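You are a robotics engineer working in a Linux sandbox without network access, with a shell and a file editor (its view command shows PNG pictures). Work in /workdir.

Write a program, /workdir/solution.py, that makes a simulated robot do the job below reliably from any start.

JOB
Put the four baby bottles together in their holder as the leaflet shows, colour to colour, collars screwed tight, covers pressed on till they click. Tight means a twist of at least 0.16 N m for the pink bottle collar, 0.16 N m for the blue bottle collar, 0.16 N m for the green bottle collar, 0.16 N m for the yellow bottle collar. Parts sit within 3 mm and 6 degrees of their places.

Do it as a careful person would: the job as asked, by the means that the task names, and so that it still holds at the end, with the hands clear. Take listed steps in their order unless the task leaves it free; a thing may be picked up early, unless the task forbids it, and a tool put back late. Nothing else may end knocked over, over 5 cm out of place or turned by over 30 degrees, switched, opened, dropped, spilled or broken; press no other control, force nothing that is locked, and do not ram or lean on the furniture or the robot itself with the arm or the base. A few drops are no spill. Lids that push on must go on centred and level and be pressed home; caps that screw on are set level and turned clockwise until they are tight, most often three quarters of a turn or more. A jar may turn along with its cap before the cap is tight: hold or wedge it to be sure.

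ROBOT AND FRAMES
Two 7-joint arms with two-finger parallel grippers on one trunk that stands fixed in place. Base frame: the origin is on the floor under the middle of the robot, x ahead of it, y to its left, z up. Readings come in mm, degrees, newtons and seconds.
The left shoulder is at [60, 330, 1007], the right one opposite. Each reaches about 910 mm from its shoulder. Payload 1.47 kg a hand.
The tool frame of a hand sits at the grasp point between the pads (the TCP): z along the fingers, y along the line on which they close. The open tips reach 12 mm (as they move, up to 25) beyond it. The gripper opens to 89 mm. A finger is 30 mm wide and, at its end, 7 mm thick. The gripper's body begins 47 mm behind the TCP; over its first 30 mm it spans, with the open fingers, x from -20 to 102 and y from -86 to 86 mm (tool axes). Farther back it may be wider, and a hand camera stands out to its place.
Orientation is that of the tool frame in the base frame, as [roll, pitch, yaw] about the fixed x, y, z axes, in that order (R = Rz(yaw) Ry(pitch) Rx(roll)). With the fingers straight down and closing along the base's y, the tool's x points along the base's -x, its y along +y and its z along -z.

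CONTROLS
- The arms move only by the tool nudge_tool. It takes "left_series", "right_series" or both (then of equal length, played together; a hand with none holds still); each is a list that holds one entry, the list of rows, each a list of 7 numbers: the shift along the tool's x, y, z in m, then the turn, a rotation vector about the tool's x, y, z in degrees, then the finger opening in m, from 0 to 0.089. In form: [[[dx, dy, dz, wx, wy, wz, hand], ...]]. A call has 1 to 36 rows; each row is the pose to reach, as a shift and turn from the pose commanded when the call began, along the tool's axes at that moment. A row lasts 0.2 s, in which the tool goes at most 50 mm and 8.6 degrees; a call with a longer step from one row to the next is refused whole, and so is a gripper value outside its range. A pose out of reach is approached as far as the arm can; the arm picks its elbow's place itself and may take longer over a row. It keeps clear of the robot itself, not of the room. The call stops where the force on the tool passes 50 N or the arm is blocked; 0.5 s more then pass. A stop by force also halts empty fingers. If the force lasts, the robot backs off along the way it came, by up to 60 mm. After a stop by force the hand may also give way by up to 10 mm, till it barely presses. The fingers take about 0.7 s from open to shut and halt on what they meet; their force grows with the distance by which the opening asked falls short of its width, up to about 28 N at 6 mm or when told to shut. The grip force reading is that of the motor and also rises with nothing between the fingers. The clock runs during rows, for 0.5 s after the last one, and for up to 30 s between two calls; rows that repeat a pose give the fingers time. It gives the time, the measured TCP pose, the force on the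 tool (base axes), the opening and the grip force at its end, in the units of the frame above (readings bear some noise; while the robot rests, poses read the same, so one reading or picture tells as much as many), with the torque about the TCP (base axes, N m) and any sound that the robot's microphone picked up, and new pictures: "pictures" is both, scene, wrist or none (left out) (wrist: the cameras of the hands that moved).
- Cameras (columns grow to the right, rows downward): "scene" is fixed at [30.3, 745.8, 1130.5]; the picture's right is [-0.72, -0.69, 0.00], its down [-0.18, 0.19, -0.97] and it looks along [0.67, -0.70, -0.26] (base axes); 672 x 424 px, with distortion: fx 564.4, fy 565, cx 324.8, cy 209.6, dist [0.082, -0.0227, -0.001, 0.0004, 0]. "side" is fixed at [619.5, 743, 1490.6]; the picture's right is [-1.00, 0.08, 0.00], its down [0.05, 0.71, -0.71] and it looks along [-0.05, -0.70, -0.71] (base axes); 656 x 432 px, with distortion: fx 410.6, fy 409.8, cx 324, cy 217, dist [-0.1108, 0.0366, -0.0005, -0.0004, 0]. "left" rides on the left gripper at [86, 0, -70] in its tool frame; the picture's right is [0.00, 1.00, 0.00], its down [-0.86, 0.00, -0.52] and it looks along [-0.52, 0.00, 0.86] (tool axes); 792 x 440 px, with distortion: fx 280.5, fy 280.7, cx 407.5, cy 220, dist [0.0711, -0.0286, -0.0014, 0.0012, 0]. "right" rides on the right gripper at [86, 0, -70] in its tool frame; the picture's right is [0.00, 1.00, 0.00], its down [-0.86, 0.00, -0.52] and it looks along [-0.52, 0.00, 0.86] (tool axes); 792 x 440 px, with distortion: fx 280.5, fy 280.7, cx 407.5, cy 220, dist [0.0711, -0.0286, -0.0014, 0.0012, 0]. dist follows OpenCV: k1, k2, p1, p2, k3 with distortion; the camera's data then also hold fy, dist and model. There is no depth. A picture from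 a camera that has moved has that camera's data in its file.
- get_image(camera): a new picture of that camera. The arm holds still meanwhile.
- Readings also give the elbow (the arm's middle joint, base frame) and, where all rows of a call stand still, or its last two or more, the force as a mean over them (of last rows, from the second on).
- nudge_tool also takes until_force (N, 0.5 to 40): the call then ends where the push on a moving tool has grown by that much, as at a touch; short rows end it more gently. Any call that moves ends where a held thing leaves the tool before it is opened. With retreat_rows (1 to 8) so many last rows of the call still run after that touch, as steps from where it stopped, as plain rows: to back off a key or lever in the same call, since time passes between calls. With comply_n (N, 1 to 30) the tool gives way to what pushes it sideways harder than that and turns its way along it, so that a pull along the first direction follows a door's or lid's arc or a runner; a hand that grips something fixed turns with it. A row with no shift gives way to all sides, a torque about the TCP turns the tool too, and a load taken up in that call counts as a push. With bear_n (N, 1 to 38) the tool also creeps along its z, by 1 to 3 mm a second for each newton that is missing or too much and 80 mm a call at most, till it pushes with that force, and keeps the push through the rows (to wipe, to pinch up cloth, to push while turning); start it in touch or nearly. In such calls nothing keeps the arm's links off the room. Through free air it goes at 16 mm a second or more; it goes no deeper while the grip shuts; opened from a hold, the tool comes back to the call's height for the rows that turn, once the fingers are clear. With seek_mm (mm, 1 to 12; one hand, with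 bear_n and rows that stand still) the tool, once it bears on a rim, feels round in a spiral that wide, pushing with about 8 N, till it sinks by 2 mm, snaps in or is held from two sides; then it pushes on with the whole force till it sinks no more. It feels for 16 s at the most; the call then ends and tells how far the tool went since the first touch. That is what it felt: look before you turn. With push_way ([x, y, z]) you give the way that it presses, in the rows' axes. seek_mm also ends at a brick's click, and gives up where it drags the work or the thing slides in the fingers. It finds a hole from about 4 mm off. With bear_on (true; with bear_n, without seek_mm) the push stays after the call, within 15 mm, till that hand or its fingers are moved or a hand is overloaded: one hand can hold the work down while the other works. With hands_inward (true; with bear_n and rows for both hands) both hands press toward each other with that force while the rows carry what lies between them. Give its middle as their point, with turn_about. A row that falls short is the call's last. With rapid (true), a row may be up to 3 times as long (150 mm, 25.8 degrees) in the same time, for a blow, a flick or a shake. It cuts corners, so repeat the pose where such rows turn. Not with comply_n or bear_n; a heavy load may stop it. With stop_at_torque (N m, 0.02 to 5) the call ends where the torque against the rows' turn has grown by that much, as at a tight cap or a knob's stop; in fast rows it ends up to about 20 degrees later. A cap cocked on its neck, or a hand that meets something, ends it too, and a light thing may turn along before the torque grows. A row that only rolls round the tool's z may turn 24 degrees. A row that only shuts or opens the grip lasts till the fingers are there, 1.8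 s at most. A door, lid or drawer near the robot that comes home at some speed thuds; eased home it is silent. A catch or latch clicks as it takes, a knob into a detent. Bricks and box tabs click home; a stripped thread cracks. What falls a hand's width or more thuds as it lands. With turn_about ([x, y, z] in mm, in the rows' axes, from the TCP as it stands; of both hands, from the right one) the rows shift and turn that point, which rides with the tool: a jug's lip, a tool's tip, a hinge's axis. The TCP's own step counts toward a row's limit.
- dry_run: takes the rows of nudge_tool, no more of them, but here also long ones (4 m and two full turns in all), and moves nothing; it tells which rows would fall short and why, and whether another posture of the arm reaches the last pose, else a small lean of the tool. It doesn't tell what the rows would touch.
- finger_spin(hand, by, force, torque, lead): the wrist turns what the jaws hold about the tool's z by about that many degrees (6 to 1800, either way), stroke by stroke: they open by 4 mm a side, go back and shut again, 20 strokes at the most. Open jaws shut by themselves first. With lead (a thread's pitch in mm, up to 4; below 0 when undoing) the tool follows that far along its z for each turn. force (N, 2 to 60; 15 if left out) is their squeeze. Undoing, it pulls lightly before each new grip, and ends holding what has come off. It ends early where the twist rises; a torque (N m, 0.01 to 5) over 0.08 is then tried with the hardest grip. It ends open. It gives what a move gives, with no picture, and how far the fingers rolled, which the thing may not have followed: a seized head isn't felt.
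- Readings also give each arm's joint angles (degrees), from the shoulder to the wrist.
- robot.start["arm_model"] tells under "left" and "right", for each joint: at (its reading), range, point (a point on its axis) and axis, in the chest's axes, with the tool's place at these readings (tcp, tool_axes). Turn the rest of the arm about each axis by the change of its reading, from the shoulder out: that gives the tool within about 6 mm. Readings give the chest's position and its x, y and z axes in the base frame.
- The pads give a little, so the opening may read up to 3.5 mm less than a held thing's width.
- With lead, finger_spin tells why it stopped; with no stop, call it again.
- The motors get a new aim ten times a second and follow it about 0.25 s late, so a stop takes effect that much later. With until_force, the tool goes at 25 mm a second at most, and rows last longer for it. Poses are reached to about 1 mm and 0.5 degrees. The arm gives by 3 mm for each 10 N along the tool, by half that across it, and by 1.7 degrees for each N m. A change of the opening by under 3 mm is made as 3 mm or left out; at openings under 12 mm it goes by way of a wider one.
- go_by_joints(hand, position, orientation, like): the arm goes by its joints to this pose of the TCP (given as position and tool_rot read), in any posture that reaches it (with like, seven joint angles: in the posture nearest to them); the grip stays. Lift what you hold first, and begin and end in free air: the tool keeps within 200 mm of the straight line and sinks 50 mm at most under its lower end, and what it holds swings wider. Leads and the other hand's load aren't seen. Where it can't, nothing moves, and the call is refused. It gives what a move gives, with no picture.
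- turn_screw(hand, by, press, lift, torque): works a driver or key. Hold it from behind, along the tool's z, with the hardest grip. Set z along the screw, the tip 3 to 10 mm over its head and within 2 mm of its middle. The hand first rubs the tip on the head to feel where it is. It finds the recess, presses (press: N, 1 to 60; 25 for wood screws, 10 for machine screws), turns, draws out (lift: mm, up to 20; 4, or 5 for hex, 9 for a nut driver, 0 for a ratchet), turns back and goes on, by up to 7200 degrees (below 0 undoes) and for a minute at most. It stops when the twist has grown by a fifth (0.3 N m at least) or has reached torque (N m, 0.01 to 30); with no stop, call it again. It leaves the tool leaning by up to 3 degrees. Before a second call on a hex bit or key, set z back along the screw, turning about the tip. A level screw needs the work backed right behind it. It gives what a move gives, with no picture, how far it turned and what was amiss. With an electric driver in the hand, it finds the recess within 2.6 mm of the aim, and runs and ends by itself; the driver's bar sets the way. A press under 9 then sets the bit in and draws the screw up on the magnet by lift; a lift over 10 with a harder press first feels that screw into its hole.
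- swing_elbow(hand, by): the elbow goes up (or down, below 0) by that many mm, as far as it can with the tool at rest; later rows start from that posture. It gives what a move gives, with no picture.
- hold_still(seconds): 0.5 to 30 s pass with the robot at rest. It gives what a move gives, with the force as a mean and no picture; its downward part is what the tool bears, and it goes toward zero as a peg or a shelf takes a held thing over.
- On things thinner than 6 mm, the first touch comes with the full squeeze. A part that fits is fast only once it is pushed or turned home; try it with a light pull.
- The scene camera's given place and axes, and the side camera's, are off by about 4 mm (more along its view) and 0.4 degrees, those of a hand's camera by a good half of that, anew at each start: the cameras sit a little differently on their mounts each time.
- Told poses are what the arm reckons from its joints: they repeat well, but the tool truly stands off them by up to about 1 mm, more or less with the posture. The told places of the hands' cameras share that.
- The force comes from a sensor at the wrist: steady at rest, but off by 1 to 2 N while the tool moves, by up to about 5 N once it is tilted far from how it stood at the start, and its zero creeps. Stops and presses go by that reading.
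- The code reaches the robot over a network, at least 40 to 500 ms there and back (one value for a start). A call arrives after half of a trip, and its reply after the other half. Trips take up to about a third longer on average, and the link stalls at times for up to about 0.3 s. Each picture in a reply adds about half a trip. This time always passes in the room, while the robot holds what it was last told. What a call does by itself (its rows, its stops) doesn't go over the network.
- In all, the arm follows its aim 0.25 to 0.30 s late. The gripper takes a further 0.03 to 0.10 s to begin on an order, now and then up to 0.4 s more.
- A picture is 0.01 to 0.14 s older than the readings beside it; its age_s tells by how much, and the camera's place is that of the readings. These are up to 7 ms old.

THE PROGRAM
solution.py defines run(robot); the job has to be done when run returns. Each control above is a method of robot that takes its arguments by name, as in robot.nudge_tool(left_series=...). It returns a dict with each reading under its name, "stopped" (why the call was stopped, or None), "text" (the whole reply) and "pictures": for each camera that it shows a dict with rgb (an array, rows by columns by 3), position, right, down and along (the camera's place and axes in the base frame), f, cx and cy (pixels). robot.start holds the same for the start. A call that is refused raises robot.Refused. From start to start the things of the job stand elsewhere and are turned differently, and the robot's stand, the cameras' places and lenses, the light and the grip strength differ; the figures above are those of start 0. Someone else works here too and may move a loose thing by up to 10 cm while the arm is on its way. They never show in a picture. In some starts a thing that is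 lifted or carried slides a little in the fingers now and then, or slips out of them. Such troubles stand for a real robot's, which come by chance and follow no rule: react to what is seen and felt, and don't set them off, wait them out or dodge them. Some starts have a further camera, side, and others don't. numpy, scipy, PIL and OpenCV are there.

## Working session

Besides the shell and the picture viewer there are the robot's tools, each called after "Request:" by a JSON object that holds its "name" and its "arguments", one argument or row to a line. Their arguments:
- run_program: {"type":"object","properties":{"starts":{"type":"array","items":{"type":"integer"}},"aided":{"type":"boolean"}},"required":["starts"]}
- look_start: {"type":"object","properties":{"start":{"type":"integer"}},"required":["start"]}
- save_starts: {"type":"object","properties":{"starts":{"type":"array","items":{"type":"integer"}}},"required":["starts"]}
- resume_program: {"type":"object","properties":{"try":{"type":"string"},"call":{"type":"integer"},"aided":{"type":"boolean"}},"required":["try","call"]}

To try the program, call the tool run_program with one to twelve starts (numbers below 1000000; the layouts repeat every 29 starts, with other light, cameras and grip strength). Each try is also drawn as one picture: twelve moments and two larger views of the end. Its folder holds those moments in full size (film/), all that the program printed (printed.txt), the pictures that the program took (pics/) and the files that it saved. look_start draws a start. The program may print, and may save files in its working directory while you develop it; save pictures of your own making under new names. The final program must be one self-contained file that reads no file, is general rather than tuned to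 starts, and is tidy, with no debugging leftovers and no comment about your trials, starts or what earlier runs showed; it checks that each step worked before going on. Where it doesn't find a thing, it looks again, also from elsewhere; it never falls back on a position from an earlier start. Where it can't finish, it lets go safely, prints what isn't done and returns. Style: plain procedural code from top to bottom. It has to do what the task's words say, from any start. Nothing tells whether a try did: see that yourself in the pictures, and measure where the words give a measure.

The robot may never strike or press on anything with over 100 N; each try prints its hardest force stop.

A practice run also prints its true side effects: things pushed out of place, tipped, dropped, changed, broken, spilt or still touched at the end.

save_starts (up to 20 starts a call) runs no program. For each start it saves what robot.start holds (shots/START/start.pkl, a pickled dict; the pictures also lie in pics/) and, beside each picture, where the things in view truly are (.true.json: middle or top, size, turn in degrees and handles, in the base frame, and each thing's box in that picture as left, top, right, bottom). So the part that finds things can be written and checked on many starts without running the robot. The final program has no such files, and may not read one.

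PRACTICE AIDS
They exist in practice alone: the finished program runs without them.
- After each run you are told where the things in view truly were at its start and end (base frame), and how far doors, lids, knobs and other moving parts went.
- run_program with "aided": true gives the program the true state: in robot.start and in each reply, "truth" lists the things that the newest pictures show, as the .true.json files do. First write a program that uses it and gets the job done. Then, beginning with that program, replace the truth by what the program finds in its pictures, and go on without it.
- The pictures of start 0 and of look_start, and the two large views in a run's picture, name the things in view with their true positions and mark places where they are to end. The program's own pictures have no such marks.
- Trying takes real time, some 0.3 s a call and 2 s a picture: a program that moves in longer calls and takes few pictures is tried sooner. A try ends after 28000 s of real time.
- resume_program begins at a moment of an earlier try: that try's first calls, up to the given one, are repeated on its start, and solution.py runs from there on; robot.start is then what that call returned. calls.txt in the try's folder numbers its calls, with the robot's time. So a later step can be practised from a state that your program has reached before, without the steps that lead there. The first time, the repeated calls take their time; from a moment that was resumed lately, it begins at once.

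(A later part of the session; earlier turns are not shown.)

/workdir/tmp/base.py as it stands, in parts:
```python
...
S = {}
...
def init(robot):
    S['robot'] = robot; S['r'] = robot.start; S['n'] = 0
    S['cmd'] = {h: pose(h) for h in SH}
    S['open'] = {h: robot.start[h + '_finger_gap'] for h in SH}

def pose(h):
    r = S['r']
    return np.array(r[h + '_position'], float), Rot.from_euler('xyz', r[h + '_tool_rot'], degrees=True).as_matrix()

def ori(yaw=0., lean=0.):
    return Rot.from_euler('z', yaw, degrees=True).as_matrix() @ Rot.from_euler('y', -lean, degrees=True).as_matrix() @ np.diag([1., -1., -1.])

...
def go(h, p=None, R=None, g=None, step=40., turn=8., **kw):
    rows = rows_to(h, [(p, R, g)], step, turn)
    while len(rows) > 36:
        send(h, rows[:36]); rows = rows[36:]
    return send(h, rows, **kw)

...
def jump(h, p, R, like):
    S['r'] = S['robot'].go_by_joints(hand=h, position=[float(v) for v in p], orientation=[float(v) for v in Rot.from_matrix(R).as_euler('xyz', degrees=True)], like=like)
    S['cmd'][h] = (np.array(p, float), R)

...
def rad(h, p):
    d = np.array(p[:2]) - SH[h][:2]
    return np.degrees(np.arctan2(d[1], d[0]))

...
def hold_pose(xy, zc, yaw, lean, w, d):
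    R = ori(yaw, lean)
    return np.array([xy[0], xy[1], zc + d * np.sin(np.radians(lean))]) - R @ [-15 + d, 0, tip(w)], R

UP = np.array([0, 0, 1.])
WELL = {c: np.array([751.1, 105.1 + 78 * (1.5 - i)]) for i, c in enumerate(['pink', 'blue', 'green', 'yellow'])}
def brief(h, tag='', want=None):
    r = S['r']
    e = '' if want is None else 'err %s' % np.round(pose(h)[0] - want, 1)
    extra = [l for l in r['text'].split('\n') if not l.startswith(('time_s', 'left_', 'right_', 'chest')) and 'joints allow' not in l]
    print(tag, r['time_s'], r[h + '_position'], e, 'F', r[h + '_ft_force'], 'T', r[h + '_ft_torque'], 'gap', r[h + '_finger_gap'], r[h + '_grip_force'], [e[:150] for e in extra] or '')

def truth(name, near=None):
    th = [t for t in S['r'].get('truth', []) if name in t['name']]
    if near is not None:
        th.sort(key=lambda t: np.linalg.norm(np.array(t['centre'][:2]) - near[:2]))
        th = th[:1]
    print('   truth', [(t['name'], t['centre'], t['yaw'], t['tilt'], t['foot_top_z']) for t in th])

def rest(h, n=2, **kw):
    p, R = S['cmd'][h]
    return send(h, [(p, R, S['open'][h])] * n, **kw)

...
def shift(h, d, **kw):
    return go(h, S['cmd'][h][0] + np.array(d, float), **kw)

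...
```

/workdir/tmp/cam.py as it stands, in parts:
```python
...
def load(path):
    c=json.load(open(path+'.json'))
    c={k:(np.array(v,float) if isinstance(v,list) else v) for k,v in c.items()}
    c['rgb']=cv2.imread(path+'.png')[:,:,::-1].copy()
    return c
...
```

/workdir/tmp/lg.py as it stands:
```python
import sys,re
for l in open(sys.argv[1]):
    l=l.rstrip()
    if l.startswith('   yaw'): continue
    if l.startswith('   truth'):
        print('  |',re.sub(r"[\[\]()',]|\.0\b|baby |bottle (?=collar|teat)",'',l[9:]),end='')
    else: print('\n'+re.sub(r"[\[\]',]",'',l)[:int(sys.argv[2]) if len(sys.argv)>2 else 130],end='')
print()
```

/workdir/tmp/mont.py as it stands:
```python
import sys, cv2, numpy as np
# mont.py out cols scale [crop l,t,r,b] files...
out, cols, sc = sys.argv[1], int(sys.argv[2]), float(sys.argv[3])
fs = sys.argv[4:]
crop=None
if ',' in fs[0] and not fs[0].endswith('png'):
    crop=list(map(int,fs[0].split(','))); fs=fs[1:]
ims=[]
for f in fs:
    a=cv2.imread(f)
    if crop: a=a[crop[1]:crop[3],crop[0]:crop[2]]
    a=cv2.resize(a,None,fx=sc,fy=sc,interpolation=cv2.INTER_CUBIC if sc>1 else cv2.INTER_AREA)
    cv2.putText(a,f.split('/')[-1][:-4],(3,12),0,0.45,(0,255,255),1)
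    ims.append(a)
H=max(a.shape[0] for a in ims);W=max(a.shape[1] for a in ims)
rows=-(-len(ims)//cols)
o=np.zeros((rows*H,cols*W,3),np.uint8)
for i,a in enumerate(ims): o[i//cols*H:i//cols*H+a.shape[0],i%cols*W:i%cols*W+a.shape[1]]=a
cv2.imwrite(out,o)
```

View /workdir/start0/pics/000_side.png

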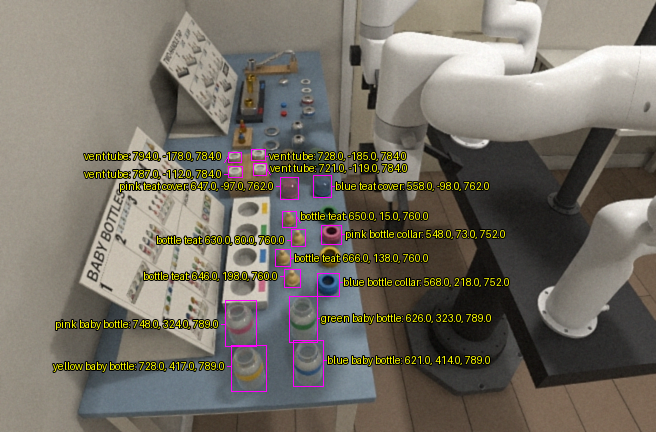

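```bash
cd /workdir; ls runs/005_start0/pics | head -80; cat runs/005_start0/pics/009_left.json; python3 - <<'E'
import pickle
d=pickle.load(open('shots/0/start.pkl','rb'))
print(d.keys()); print({k:(v if k!='rgb' else v.shape) for k,v in d['pictures']['left'].items()})
print(d['text'][:1500])
E
```

```text
000_left.json
000_left.png
000_right.json
000_right.png
000_scene.json
000_scene.png
000_side.json
000_side.png
004_left.json
004_left.png
006_left.json
006_left.png
007_left.json
007_left.png
010_left.json
010_left.png
011_left.json
011_left.png
014_left.json
014_left.png
015_left.json
015_left.png
018_left.json
018_left.png
019_left.json
019_left.png
021_left.json
021_left.png
024_left.json
024_left.png
024_scene.json
024_scene.png
025_left.json
025_left.png
025_scene.json
025_scene.png
026_left.json
026_left.png
026_scene.json
026_scene.png
027_left.json
027_left.png
027_scene.json
027_scene.png
028_left.json
028_left.png
028_scene.json
028_scene.png
029_left.json
029_left.png
029_scene.json
029_scene.png
031_left.json
031_left.png
031_scene.json
031_scene.png
032_left.json
032_left.png
032_scene.json
032_scene.png
033_right.json
033_right.png
035_right.json
035_right.png
036_right.json
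036_right.png
039_right.json
039_right.png
040_right.json
040_right.png
043_right.json
043_right.png
044_right.json
044_right.png
046_right.json
046_right.png
047_right.json
047_right.png
050_right.json
050_right.png
dict_keys(['stopped', 'text', 'time_s', 'left_position', 'left_tool_rot', 'left_ft_force', 'left_ft_torque', 'left_finger_gap', 'left_grip_force', 'left_joint angles', 'left_elbow', 'right_position', 'right_tool_rot', 'right_ft_force', 'right_ft_torque', 'right_finger_gap', 'right_grip_force', 'right_joint angles', 'right_elbow', 'chest position', 'chest axes', 'pictures', 'arm_model'])
{'position': array([ 386.8,  250.7, 1084. ]), 'right': array([-0.0019,  1.    , -0.0016]), 'down': array([0.8559, 0.0025, 0.5172]), 'along': array([ 5.172e-01, -3.000e-04, -8.559e-01]), 'f': 280.5, 'cx': 407.5, 'cy': 220.0, 'fy': 280.7, 'dist': array([ 0.0711, -0.0286, -0.0014,  0.0012,  0.    ]), 'model': 'radial', 'age_s': 0.093, 'rgb': (440, 792, 3)}
time_s: 0.0
left_position: [472.1, 250.4, 1013.3]
left_tool_rot: [180.0, 0.1, -179.9]
left_ft_force: [0.0, 0.0, 0.0]
left_ft_torque: [0.0, 0.0, 0.0]
left_finger_gap: 88.8
left_grip_force: 0.0
left_joint angles: [87.3, -30.6, -63.4, 119.7, -27.9, 76.8, -145.5]
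left_elbow: [101.0, 461.0, 1271.1]
right_position: [433.6, -160.3, 996.6]
right_tool_rot: [180.0, -0.1, -180.0]
right_ft_force: [0.0, 0.0, 0.0]
right_ft_torque: [0.0, 0.0, 0.0]
right_finger_gap: 88.8
right_grip_force: 0.1
right_joint angles: [83.2, -21.2, -52.0, 124.5, -17.7, 70.0, -140.6]
right_elbow: [92.0, -410.0, 1292.0]
chest position: [-0.0, -0.0, 1007.1]
chest axes: [[1.0, 0.0, 0.0], [0.0, 1.0, 0.0], [0.0, 0.0, 1.0]]cat: runs/005_start0/pics/009_left.json: No such file or directory
```

```bash
cd /workdir; P=runs/005_start0/pics; python3 tmp/mont.py tmp/a.png 2 1 $P/006_left.png $P/010_left.png $P/014_left.png $P/021_left.png $P/035_right.png $P/039_right.png; grep -n "" runs/005_start0/calls.txt | head -30 | cut -c1-200
```

```text
1:1 3.8 s go_by_joints
2:2 7.5 s go_by_joints
3:3 9.5 s nudge_tool
4:4 11.1 s hold_still
5:5 11.2 s get_image
6:6 13.5 s nudge_tool
7:7 15.1 s hold_still
8:8 15.2 s get_image
9:9 18.6 s nudge_tool
10:10 20.2 s hold_still
11:11 20.3 s get_image
12:12 22.2 s nudge_tool
13:13 23.8 s hold_still
14:14 23.9 s get_image
15:15 26.4 s nudge_tool
16:16 28.1 s hold_still
17:17 28.2 s get_image
18:18 32.1 s nudge_tool
19:19 33.7 s nudge_tool
20:20 34.9 s nudge_tool
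21:21 36.0 s nudge_tool
22:22 37.2 s nudge_tool
23:23 38.3 s nudge_tool
24:24 39.4 s nudge_tool
25:25 42.6 s nudge_tool
26:26 43.4 s nudge_tool
27:27 44.8 s nudge_tool
28:28 46.9 s nudge_tool
29:29 48.5 s hold_still
30:30 48.6 s get_image
```

View /workdir/tmp/a.png

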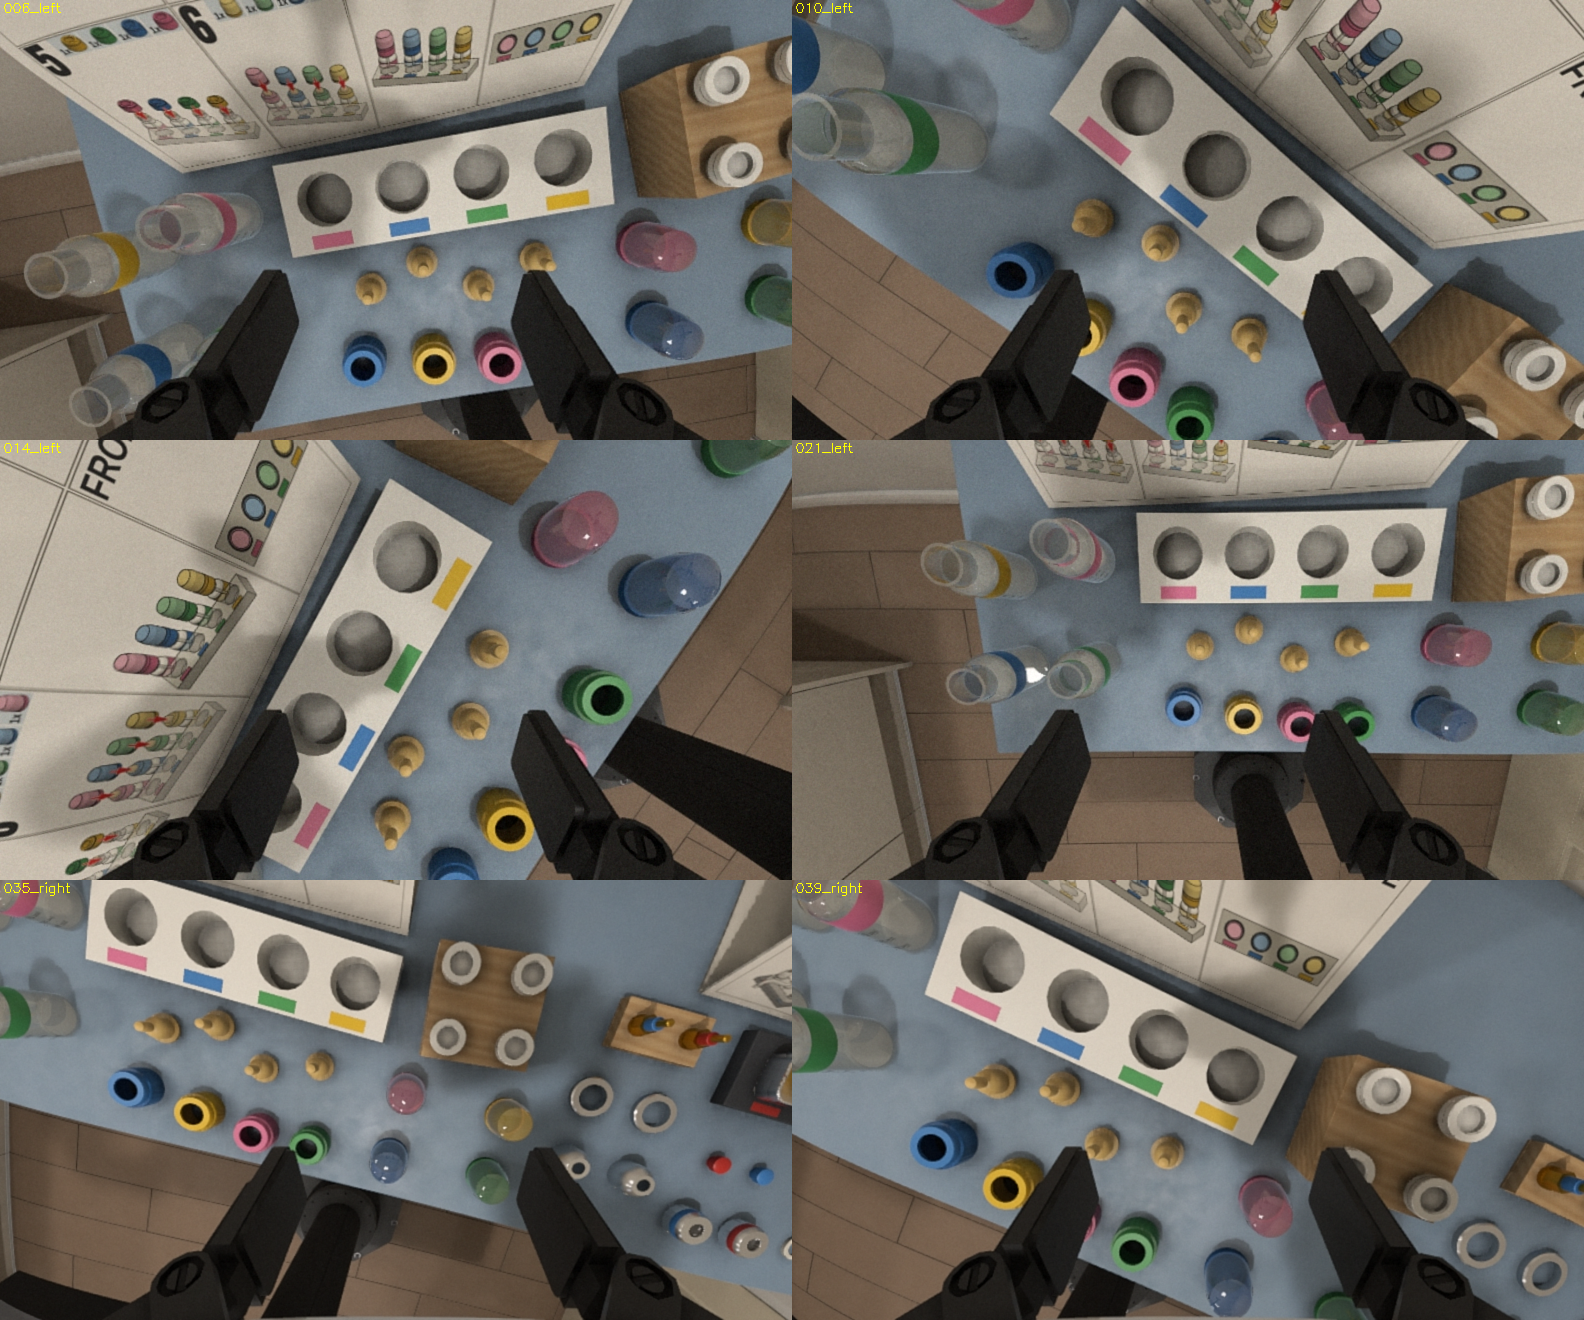

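```bash
cd /workdir; tail -3 runs/012_start0/calls.txt; cat > tmp/e7.py <<'E'

def run(robot):
    init(robot)
    h = 'left'; S['open'][h] = 0
    w = WELL['pink']
    go(h, g=62); shift(h, 70 * UP); truth('pink b')
    a = (647, -97)
    p, R = hold_pose(a, 748, rad(h, a), 16, 48, 10)
    go(h, [p[0], p[1], 960], R, g=66)
    go(h, p + 60 * UP); rest(h, pictures='wrist')
    go(h, p + 10 * UP); shift(h, -10 * UP); rest(h, pictures='wrist')
    go(h, g=0); brief(h, 'shut', p); truth('pink t')
    go(h, [p[0], p[1], 970]); rest(h, pictures='wrist'); brief(h, 'lift'); truth('pink t')
    p, R = hold_pose(w, 858, rad(h, w), 16, 48, 10)
    go(h, [p[0], p[1], 970], R); rest(h, pictures='both'); truth('pink t')
    go(h, p + 15 * UP, step=15); rest(h, pictures='both'); brief(h, 'over', p); truth('pink')
    shift(h, -25 * UP, until_force=4, step=3); brief(h, 'in', p)
    rest(h, pictures='both'); brief(h, 'in', p); truth('pink')
    for k in range(8):
        shift(h, -4 * UP, until_force=6, step=1); brief(h, 'push', p); truth('pink t')
    rest(h, pictures='both')
    go(h, g=62); shift(h, 70 * UP); rest(h, pictures='both'); truth('pink')
E
cat tmp/base.py tmp/e7.py > solution.py
```

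```text
357 559.5 s nudge_tool
358 561.5 s nudge_tool
359 563.3 s nudge_tool
```

Request:
{"name": "resume_program", "arguments": {
  "try": "012_start0",
  "call": 359,
  "aided": true
}}

```text
start 0: the program ran to its end; ended at 608 s after 29 calls; force stops 0; side effects: none; picture: runs/013_start0/film.png
truly, at the start (base frame, mm): pink baby bottle middle [748.0, 324.0, 789.0], turned -68.0 degrees; vent tube middle [721.0, -119.0, 784.0], turned -84.0 degrees; bottle teat middle [646.0, 198.0, 760.0], turned -98.0 degrees; blue baby bottle middle [621.0, 414.0, 789.0], turned -89.0 degrees; vent tube middle [728.0, -185.0, 784.0], turned -84.0 degrees; bottle teat middle [666.0, 138.0, 760.0], turned -83.0 degrees; green baby bottle middle [626.0, 323.0, 789.0], turned -74.0 degrees; vent tube middle [787.0, -112.0, 784.0], turned -84.0 degrees; bottle teat middle [630.0, 80.0, 760.0], turned -104.0 degrees; yellow baby bottle middle [728.0, 417.0, 789.0], turned -89.0 degrees; vent tube middle [794.0, -178.0, 784.0], turned -84.0 degrees; bottle teat middle [650.0, 15.0, 760.0], turned -108.0 degrees; pink bottle collar middle [548.0, 73.0, 752.0], turned -96.0 degrees; pink teat cover middle [647.0, -97.0, 762.0], turned -97.0 degrees; blue bottle collar middle [568.0, 218.0, 752.0], turned -117.0 degrees; blue teat cover middle [558.0, -98.0, 762.0], turned -83.0 degrees
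truly, at the end (base frame, mm): pink baby bottle middle [752.0, 222.0, 794.0], turned 36.0 degrees; vent tube middle [752.0, -12.0, 819.0], turned -78.0 degrees; blue baby bottle middle [751.0, 144.0, 794.0], turned -112.0 degrees; vent tube middle [752.0, 222.0, 818.0], turned 59.0 degrees; bottle teat middle [752.0, 144.0, 868.0], turned -81.0 degrees; green baby bottle middle [752.0, 66.0, 794.0], turned -94.0 degrees; vent tube middle [752.0, 143.0, 819.0], turned -66.0 degrees; bottle teat middle [752.0, 66.0, 868.0], turned -103.0 degrees; yellow baby bottle middle [751.0, -12.0, 794.0], turned -123.0 degrees; vent tube middle [751.0, 67.0, 819.0], turned -66.0 degrees; bottle teat middle [751.0, -13.0, 868.0], turned -106.0 degrees; pink bottle collar middle [752.0, 222.0, 845.0], turned 147.0 degrees; pink teat cover middle [752.0, 222.0, 873.0], turned -70.0 degrees; blue bottle collar middle [568.0, 218.0, 752.0], turned -117.0 degrees; blue teat cover middle [558.0, -98.0, 762.0], turned -83.0 degrees; green bottle collar middle [549.0, 5.0, 752.0], turned -84.0 degrees
0])]
in 589.9 [749.3, 223.3, 883.3] err [-0.3  1.  -0.9] F [0.1, -0.3, 0.1] T [0.07, 0.0, 0.01] gap 48.4 27.7 ["stopped in row 7 (left hand): the force on the tool changed by as much as was asked; the commanded pose now lies on the row's line, as far along as th"]
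in 591.0 [749.3, 223.3, 883.4] err [-0.3  1.  -0.8] F [0.1, -0.3, 0.0] T [0.07, 0.01, 0.02] gap 48.4 27.6 
   truth [('pink baby bottle', [751.0, 223.0, 794.0], 36.0, 0, [745.0, 843.0]), ('pink bottle collar', [752.0, 223.0, 845.0], 147.0, 0, [833.0, 857.0]), ('pink teat cover', [752.0, 222.0, 875.0], -70.0, 0, [852.0, 897.0])]
push 592.5 [749.4, 223.6, 883.1] err [-0.2  1.3 -1.1] F [-0.7, -0.6, 4.0] T [0.08, 0.02, 0.02] gap 48.4 27.9 
   truth [('pink teat cover', [752.0, 222.0, 874.0], -70.0, 0, [852.0, 897.0])]
push 594.0 [749.5, 223.6, 882.8] err [-0.1  1.3 -1.4] F [-1.5, 0.1, 7.2] T [0.1, 0.06, 0.02] gap 48.4 28.1 
   truth [('pink teat cover', [752.0, 222.0, 874.0], -70.0, 0, [852.0, 897.0])]
push 595.4 [750.7, 223.2, 882.8] err [ 1.1  0.9 -1.4] F [-2.5, 0.2, 11.3] T [0.12, 0.06, 0.02] gap 48.4 27.9 
   truth [('pink teat cover', [753.0, 222.0, 874.0], -70.0, 0, [852.0, 897.0])]
push 596.9 [751.5, 222.8, 882.7] err [ 1.9  0.5 -1.5] F [-2.9, 0.7, 15.2] T [0.09, 0.08, 0.0] gap 48.4 28.2 
   truth [('pink teat cover', [754.0, 222.0, 874.0], -70.0, 1, [851.0, 897.0])]
push 598.7 [751.4, 223.0, 882.2] err [ 1.8  0.7 -2. ] F [-0.2, -0.5, 1.9] T [0.06, -0.02, 0.01] gap 48.4 28.1 ['heard: snap', "stopped in row 4 (left hand): the force on the tool changed by as much as was asked; the commanded pose now lies on the row's line, as far along as th"]
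   truth [('pink teat cover', [754.0, 222.0, 874.0], -70.0, 1, [851.0, 897.0])]
push 600.1 [749.8, 223.3, 882.1] err [ 0.2  1.  -2.1] F [-1.2, 0.1, 5.0] T [0.05, 0.0, 0.0] gap 48.4 28.2 
   truth [('pink teat cover', [752.0, 222.0, 874.0], -70.0, 0, [851.0, 896.0])]
push 601.5 [749.9, 223.2, 882.0] err [ 0.3  0.9 -2.2] F [-1.8, 0.2, 9.1] T [0.08, 0.04, 0.01] gap 48.4 28.0 
   truth [('pink teat cover', [753.0, 222.0, 874.0], -70.0, 0, [851.0, 896.0])]
push 603.0 [750.6, 223.2, 882.3] err [ 1.   0.9 -1.9] F [-3.8, 0.6, 13.4] T [0.1, 0.07, 0.04] gap 48.4 27.9 
   truth [('pink teat cover', [753.0, 222.0, 874.0], -70.0, 1, [851.0, 896.0])]
   truth [('pink baby bottle', [752.0, 222.0, 794.0], 36.0, 0, [745.0, 843.0]), ('pink bottle collar', [752.0, 222.0, 845.0], 147.0, 0, [833.0, 857.0]), ('pink teat cover', [752.0, 222.0, 873.0], -70.0, 0, [851.0, 896.0])]
```

```bash
cd /workdir
python3 tmp/lg.py runs/013_start0/printed.txt 150 | head -12; ls runs/013_start0/pics | tail -40; P=runs/013_start0/pics; python3 tmp/mont.py tmp/a.png 2 1 $(ls $P/3[6-9]*_left.png | tail -8)
```

```text
  | pink bottle 751 223 794 36 0 745 843 pink collar 751 223 845 147 0 833 857
shut 575.6 645.4 -95.2 771.7 err -0.4  0.9 -2.5 F 0.2 -0.7 1.8 T 0.09 0.04 0.02 gap 43.2 26.9  | pink teat cover 647 -98 763 -97 0 740 785
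lift 579.9 645.7 -95.5 967.0  F 0.1 -0.5 -0.5 T 0.07 0.0 0.01 gap 43.2 25.9  | pink teat cover 648 -98 958 -97 0 935 980  | pink teat cover 752 222 956 -70 0 934 979
over 587.8 748.5 223.2 894.7 err -1.1  0.9 10.5 F 0.2 -0.5 -0.6 T 0.07 0.0 0.0 gap 48.4 28.0  | pink bottle 751 223 794 36 0 745 843 pink collar 751 223 845 147 0 833 857 pink teat cover 751 222 886 -70 0 864 909
in 589.9 749.3 223.3 883.3 err -0.3  1.  -0.9 F 0.1 -0.3 0.1 T 0.07 0.0 0.01 gap 48.4 27.7 "stopped in row 7 (left hand): the force on the tool change
in 591.0 749.3 223.3 883.4 err -0.3  1.  -0.8 F 0.1 -0.3 0.0 T 0.07 0.01 0.02 gap 48.4 27.6  | pink bottle 751 223 794 36 0 745 843 pink collar 752 223 845 147 0 833 857 pink teat cover 752 222 875 -70 0 852 897
push 592.5 749.4 223.6 883.1 err -0.2  1.3 -1.1 F -0.7 -0.6 4.0 T 0.08 0.02 0.02 gap 48.4 27.9  | pink teat cover 752 222 874 -70 0 852 897
push 594.0 749.5 223.6 882.8 err -0.1  1.3 -1.4 F -1.5 0.1 7.2 T 0.1 0.06 0.02 gap 48.4 28.1  | pink teat cover 752 222 874 -70 0 852 897
push 595.4 750.7 223.2 882.8 err  1.1  0.9 -1.4 F -2.5 0.2 11.3 T 0.12 0.06 0.02 gap 48.4 27.9  | pink teat cover 753 222 874 -70 0 852 897
push 596.9 751.5 222.8 882.7 err  1.9  0.5 -1.5 F -2.9 0.7 15.2 T 0.09 0.08 0.0 gap 48.4 28.2  | pink teat cover 754 222 874 -70 1 851 897
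push 598.7 751.4 223.0 882.2 err  1.8  0.7 -2.  F -0.2 -0.5 1.9 T 0.06 -0.02 0.01 gap 48.4 28.1 heard: snap "stopped in row 4 (left hand): the force o  | pink teat cover 754 222 874 -70 1 851 897
push 600.1 749.8 223.3 882.1 err  0.2  1.  -2.1 F -1.2 0.1 5.0 T 0.05 0.0 0.0 gap 48.4 28.2  | pink teat cover 752 222 874 -70 0 851 896
412_left.json
412_left.png
418_left.json
418_left.png
421_left.json
421_left.png
424_left.json
424_left.png
426_left.json
426_left.png
426_scene.json
426_scene.png
428_left.json
428_left.png
428_scene.json
428_scene.png
430_left.json
430_left.png
430_scene.json
430_scene.png
439_left.json
439_left.png
439_scene.json
439_scene.png
442_left.json
442_left.png
442_scene.json
442_scene.pngls: cannot access 'runs/013_start0/pics/3[6-9]*_left.png': No such file or directory
Traceback (most recent call last):
  File "/workdir/tmp/mont.py", line 6, in <module>
    if ',' in fs[0] and not fs[0].endswith('png'):
              ~~^^^
IndexError: list index out of range
```

View /workdir/tmp/a.png

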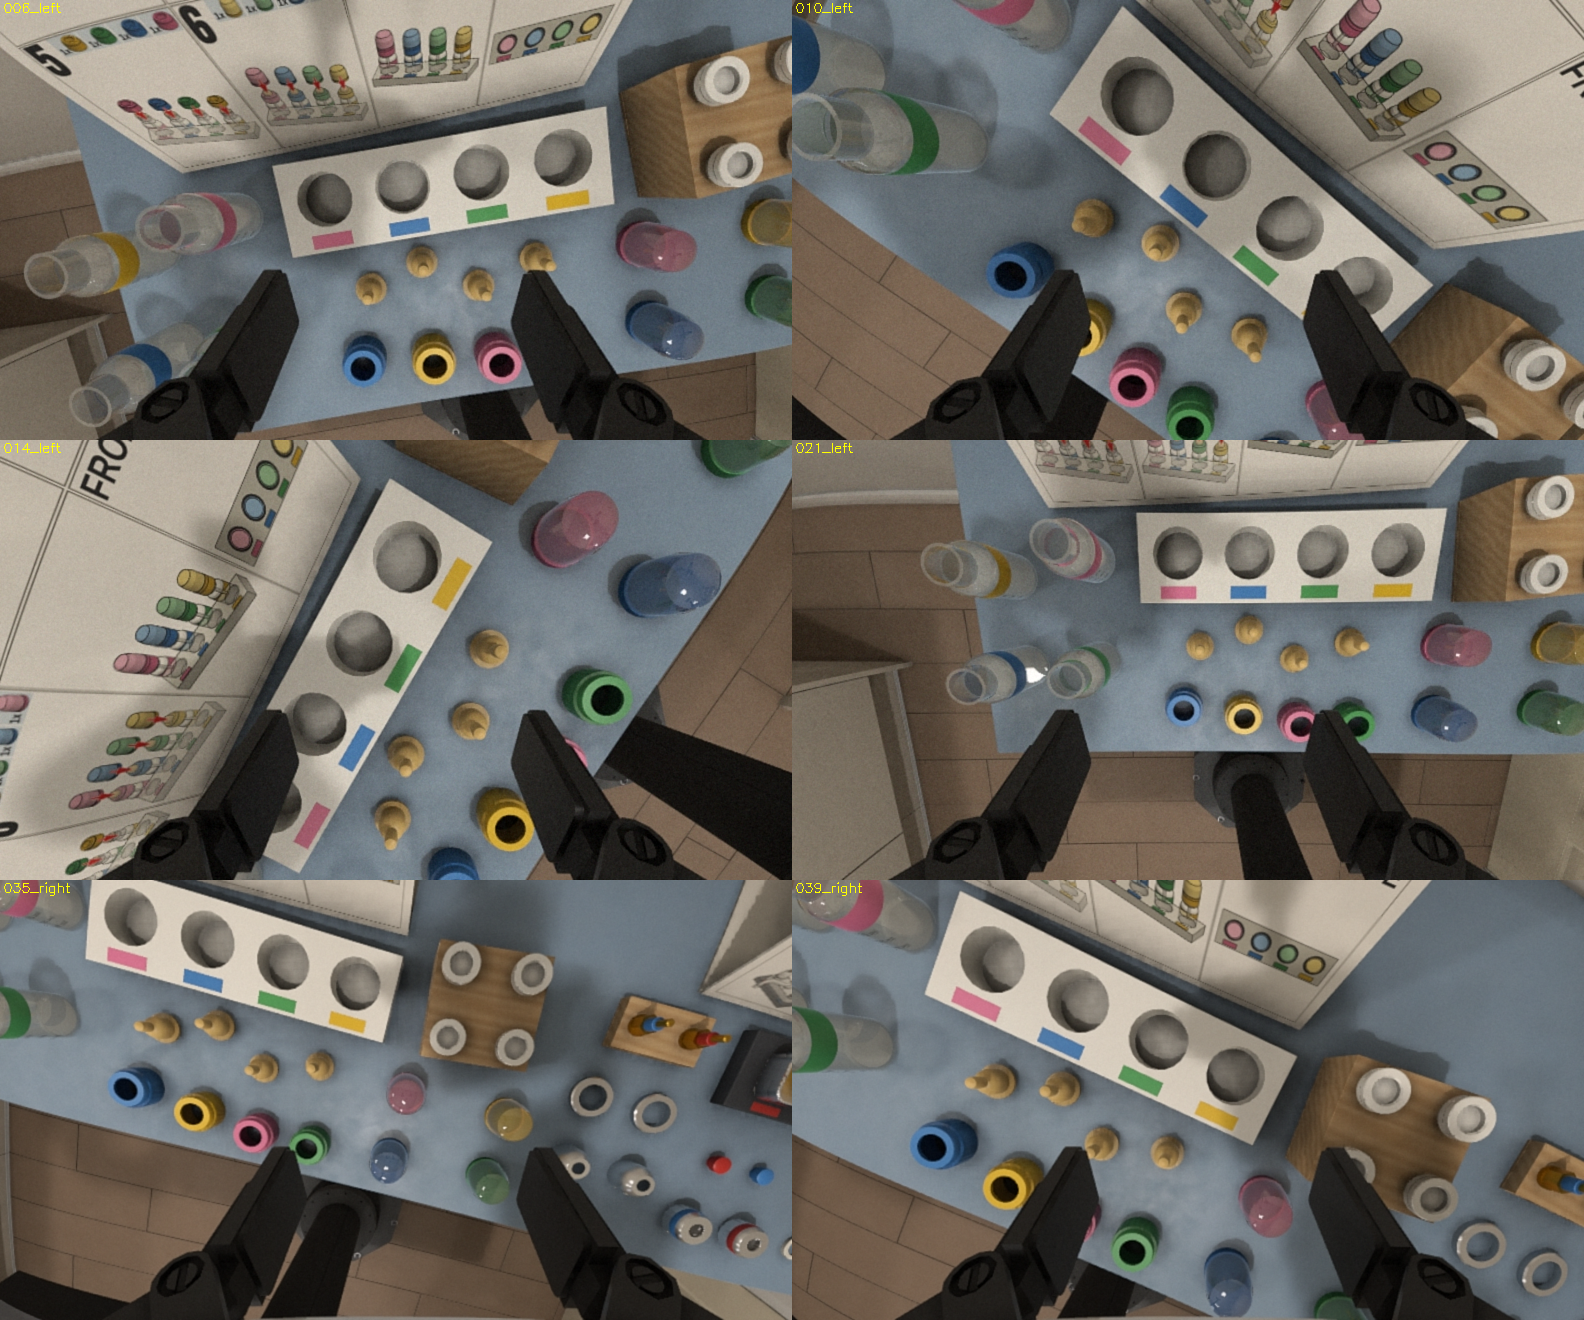

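```bash
cd /workdir; P=runs/013_start0/pics; python3 tmp/mont.py tmp/a.png 3 1.3 210,120,610,440 $P/418_left.png $P/421_left.png $P/424_left.png $P/426_left.png $P/428_left.png $P/430_left.png $P/439_left.png $P/442_left.png $P/412_left.png
```

```text
(no output)
```

View /workdir/tmp/a.png

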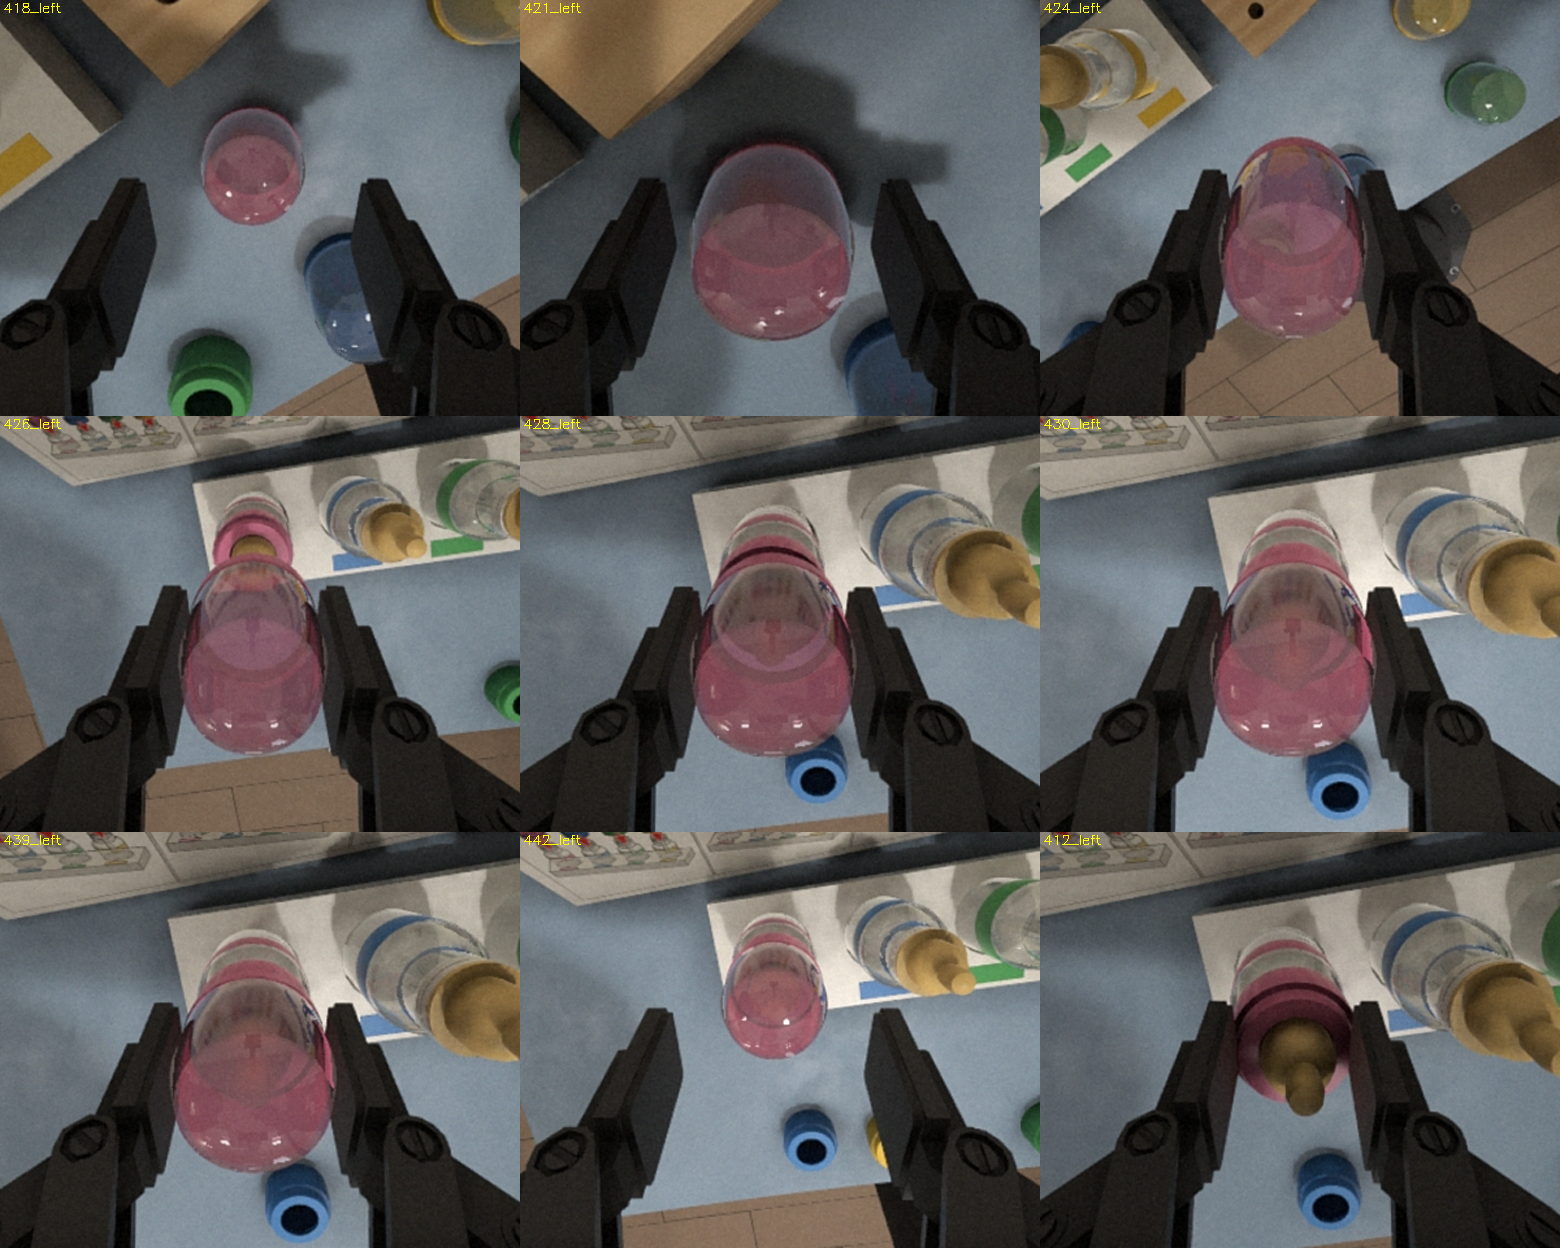

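```bash
cd /workdir; cat > tmp/e8.py <<'E'

def trial(h, name, b, zb, w, d, lean, offs, above, force, seek=True):
    p0, R = hold_pose(b, zb, rad(h, b), lean, w, d)
    for o in offs:
        p = p0 + [o[0], o[1], 0]
        go(h, p + (above + 6) * UP, R); go(h, p + above * UP, R); rest(h, 1)
        shift(h, -(above + 3) * UP, until_force=force, step=4); rest(h, 2)
        brief(h, '%s %s' % (name, o), p0); truth(name, b)
        if pose(h)[0][2] - p0[2] > 2 and seek:
            r = rest(h, 3, bear_n=8, seek_mm=4, push_way=[float(v) for v in R.T @ -UP])
            brief(h, '   seek', p0); truth(name, b)
            print('      ', [l for l in r['text'].split('\n') if not l.startswith(('time_s', 'left_', 'right_', 'chest'))])
        q = pose(h)[0]
        go(h, [q[0], q[1], p0[2] + above + 6], R)
    go(h, p0 + above * UP, R); shift(h, -(above + 3) * UP, until_force=force, step=4); brief(h, 'final', p0)
    go(h, g=w + 12); shift(h, 90 * UP); truth(name, b)

def fetch(h, a, za, w, d, lean, g0, b, zb):
    p, R = hold_pose(a, za, rad(h, a), lean, w, d)
    q = pose(h)[0]
    if q[2] < 960: shift(h, (960 - q[2]) * UP)
    go(h, [p[0], p[1], 960], R, g=g0)
    go(h, p + 10 * UP); shift(h, -10 * UP)
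    go(h, g=0); brief(h, 'shut', p)
    go(h, [p[0], p[1], 960])
    p, R = hold_pose(b, zb, rad(h, b), lean, w, d)
    go(h, [p[0], p[1], 960], R)

def run(robot):
    init(robot)
    jump('left', [520, 300, 1020], ori(0, 10), [0, 0, 0, 120, 0, 50, 0])
    jump('right', [520, -300, 1020], ori(0, 10), [0, 0, 0, 120, 0, 50, 0])
    offs = [(1.5, 0), (0, 1.5), (-2, 0), (0, -2), (3, 0), (0, 3), (-3, -3)]
    W = WELL['green']
    fetch('left', (626, 323), 782, 52, 10, 16, 70, W, 787)
    trial('left', 'green baby', W, 787, 52, 10, 16, offs, 30, 4)
    go('left', [560, 300, 1000], ori(0, 10))
    fetch('right', (721, -119), 810, 34, 7, 26, 50, W, 844)
    trial('right', 'vent', W, 844, 34, 7, 26, offs, 10, 3)
    go('right', [600, -200, 980], ori(10, 20))
    fetch('left', (630, 80), 766, 11, 10, 16, 30, W, 874)
    trial('left', 'teat', W, 874, 11, 10, 16, offs, 9, 3, seek=False)
    fetch('left', (548, 73), 742.5, 48, 10, 16, 66, W, 840)
    trial('left', 'pink bottle collar', W, 840, 48, 10, 16, offs[:4], 24, 3, seek=False)
E
cat tmp/base.py tmp/e8.py > solution.py
```

```text
(no output)
```

Request:
{"name": "run_program", "arguments": {
  "starts": [0],
  "aided": true
}}

```text
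start 0: the program ran to its end; ended at 268 s after 200 calls; force stops 0; side effects: none; picture: runs/014_start0/film.png
truly, at the start (base frame, mm): pink baby bottle middle [748.0, 324.0, 789.0], turned -68.0 degrees; vent tube middle [721.0, -119.0, 784.0], turned -84.0 degrees; bottle teat middle [646.0, 198.0, 760.0], turned -98.0 degrees; blue baby bottle middle [621.0, 414.0, 789.0], turned -89.0 degrees; vent tube middle [728.0, -185.0, 784.0], turned -84.0 degrees; bottle teat middle [666.0, 138.0, 760.0], turned -83.0 degrees; green baby bottle middle [626.0, 323.0, 789.0], turned -74.0 degrees; vent tube middle [787.0, -112.0, 784.0], turned -84.0 degrees; bottle teat middle [630.0, 80.0, 760.0], turned -104.0 degrees; yellow baby bottle middle [728.0, 417.0, 789.0], turned -89.0 degrees; vent tube middle [794.0, -178.0, 784.0], turned -84.0 degrees; bottle teat middle [650.0, 15.0, 760.0], turned -108.0 degrees; pink bottle collar middle [548.0, 73.0, 752.0], turned -96.0 degrees; pink teat cover middle [647.0, -97.0, 762.0], turned -97.0 degrees; blue bottle collar middle [568.0, 218.0, 752.0], turned -117.0 degrees; blue teat cover middle [558.0, -98.0, 762.0], turned -83.0 degrees
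truly, at the end (base frame, mm): pink baby bottle middle [748.0, 324.0, 789.0], turned -68.0 degrees; vent tube middle [751.0, 65.0, 818.0], turned -76.0 degrees; bottle teat middle [646.0, 198.0, 760.0], turned -98.0 degrees; blue baby bottle middle [621.0, 414.0, 789.0], turned -89.0 degrees; vent tube middle [728.0, -185.0, 784.0], turned -84.0 degrees; bottle teat middle [666.0, 138.0, 760.0], turned -83.0 degrees; green baby bottle middle [751.0, 65.0, 794.0], turned -100.0 degrees; vent tube middle [787.0, -113.0, 784.0], turned -84.0 degrees; bottle teat middle [751.0, 65.0, 868.0], turned -102.0 degrees; yellow baby bottle middle [728.0, 417.0, 789.0], turned -89.0 degrees; vent tube middle [794.0, -178.0, 784.0], turned -84.0 degrees; bottle teat middle [650.0, 15.0, 760.0], turned -108.0 degrees; pink bottle collar middle [751.0, 64.0, 845.0], turned -91.0 degrees; pink teat cover middle [647.0, -97.0, 762.0], turned -97.0 degrees; blue bottle collar middle [568.0, 218.0, 752.0], turned -117.0 degrees; blue teat cover middle [558.0, -98.0, 762.0], turned -83.0 degrees
[753.0, 68.0, 869.0], -102.0, 4, [848.0, 890.0])]
teat (-2, 0) 196.6 [746.4, 67.4, 903.2] err [-2.8  0.6  1.1] F [0.0, -0.3, -0.1] T [0.05, -0.01, 0.01] gap 7.9 27.9 
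   truth [('bottle teat', [749.0, 66.0, 870.0], -102.0, 4, [849.0, 892.0])]
teat (0, -2) 202.7 [749.1, 65.4, 903.4] err [-0.1 -1.4  1.3] F [0.1, -0.2, -0.6] T [0.02, 0.0, 0.0] gap 7.9 28.0 
   truth [('bottle teat', [752.0, 64.0, 871.0], -102.0, 4, [849.0, 892.0])]
teat (3, 0) 208.6 [752.6, 66.7, 904.9] err [ 3.4 -0.1  2.8] F [0.4, -0.3, -0.5] T [0.05, 0.05, 0.0] gap 7.9 27.7 
   truth [('bottle teat', [756.0, 65.0, 872.0], -102.0, 3, [851.0, 893.0])]
teat (0, 3) 214.6 [748.7, 69.8, 901.3] err [-0.5  3.  -0.8] F [0.1, -0.3, -0.3] T [0.01, -0.01, 0.01] gap 7.9 28.2 
   truth [('bottle teat', [752.0, 69.0, 869.0], -102.0, 2, [848.0, 889.0])]
teat (-3, -3) 220.8 [746.2, 64.1, 901.2] err [-3.  -2.7 -0.9] F [0.4, -0.2, -0.6] T [0.01, 0.02, 0.0] gap 7.9 28.4 
   truth [('bottle teat', [749.0, 63.0, 868.0], -101.0, 1, [848.0, 889.0])]
final 223.8 [749.3, 66.8, 901.1] err [ 0.1 -0.  -1. ] F [-0.2, -0.2, 2.2] T [0.01, 0.02, -0.01] gap 7.9 27.9 
   truth [('bottle teat', [752.0, 65.0, 868.0], -101.0, 0, [848.0, 888.0])]
shut 233.7 [546.5, 74.4, 768.6] err [-0.2  0.7 -0.1] F [0.0, -0.3, -0.4] T [0.03, 0.0, 0.0] gap 47.5 27.7 
pink bottle collar (1.5, 0) 244.0 [751.4, 66.5, 882.4] err [ 1.7 -0.1 16.2] F [0.1, -0.2, -0.6] T [0.02, 0.01, 0.0] gap 47.5 27.6 
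   truth [('pink bottle collar', [753.0, 65.0, 866.0], -89.0, 1, [853.0, 879.0])]
pink bottle collar (0, 1.5) 250.1 [748.9, 68.5, 882.2] err [-0.8  1.9 16. ] F [0.0, -0.4, -0.7] T [0.05, -0.03, 0.0] gap 47.5 27.9 
   truth [('pink bottle collar', [751.0, 67.0, 866.0], -89.0, 1, [853.0, 878.0])]
pink bottle collar (-2, 0) 256.4 [746.9, 66.9, 881.1] err [-2.8  0.3 14.9] F [0.1, -0.5, -0.6] T [0.07, 0.01, 0.01] gap 47.5 28.1 
   truth [('pink bottle collar', [749.0, 66.0, 865.0], -89.0, 2, [852.0, 879.0])]
pink bottle collar (0, -2) 262.4 [749.5, 63.9, 882.8] err [-0.2 -2.7 16.6] F [0.1, -0.3, -0.5] T [0.05, 0.0, -0.01] gap 47.5 27.4 
   truth [('pink bottle collar', [751.0, 63.0, 867.0], -89.0, 0, [854.0, 879.0])]
final 265.7 [749.7, 66.9, 881.5] err [ 0.   0.3 15.3] F [0.0, -0.5, -0.5] T [0.06, -0.02, 0.02] gap 47.5 27.8 ["stopped in row 5 (left hand): the force on the tool changed by as much as was asked; the commanded pose now lies on the row's line, as far along as th"]
   truth [('pink bottle collar', [751.0, 64.0, 845.0], -91.0, 0, [833.0, 857.0])]
```

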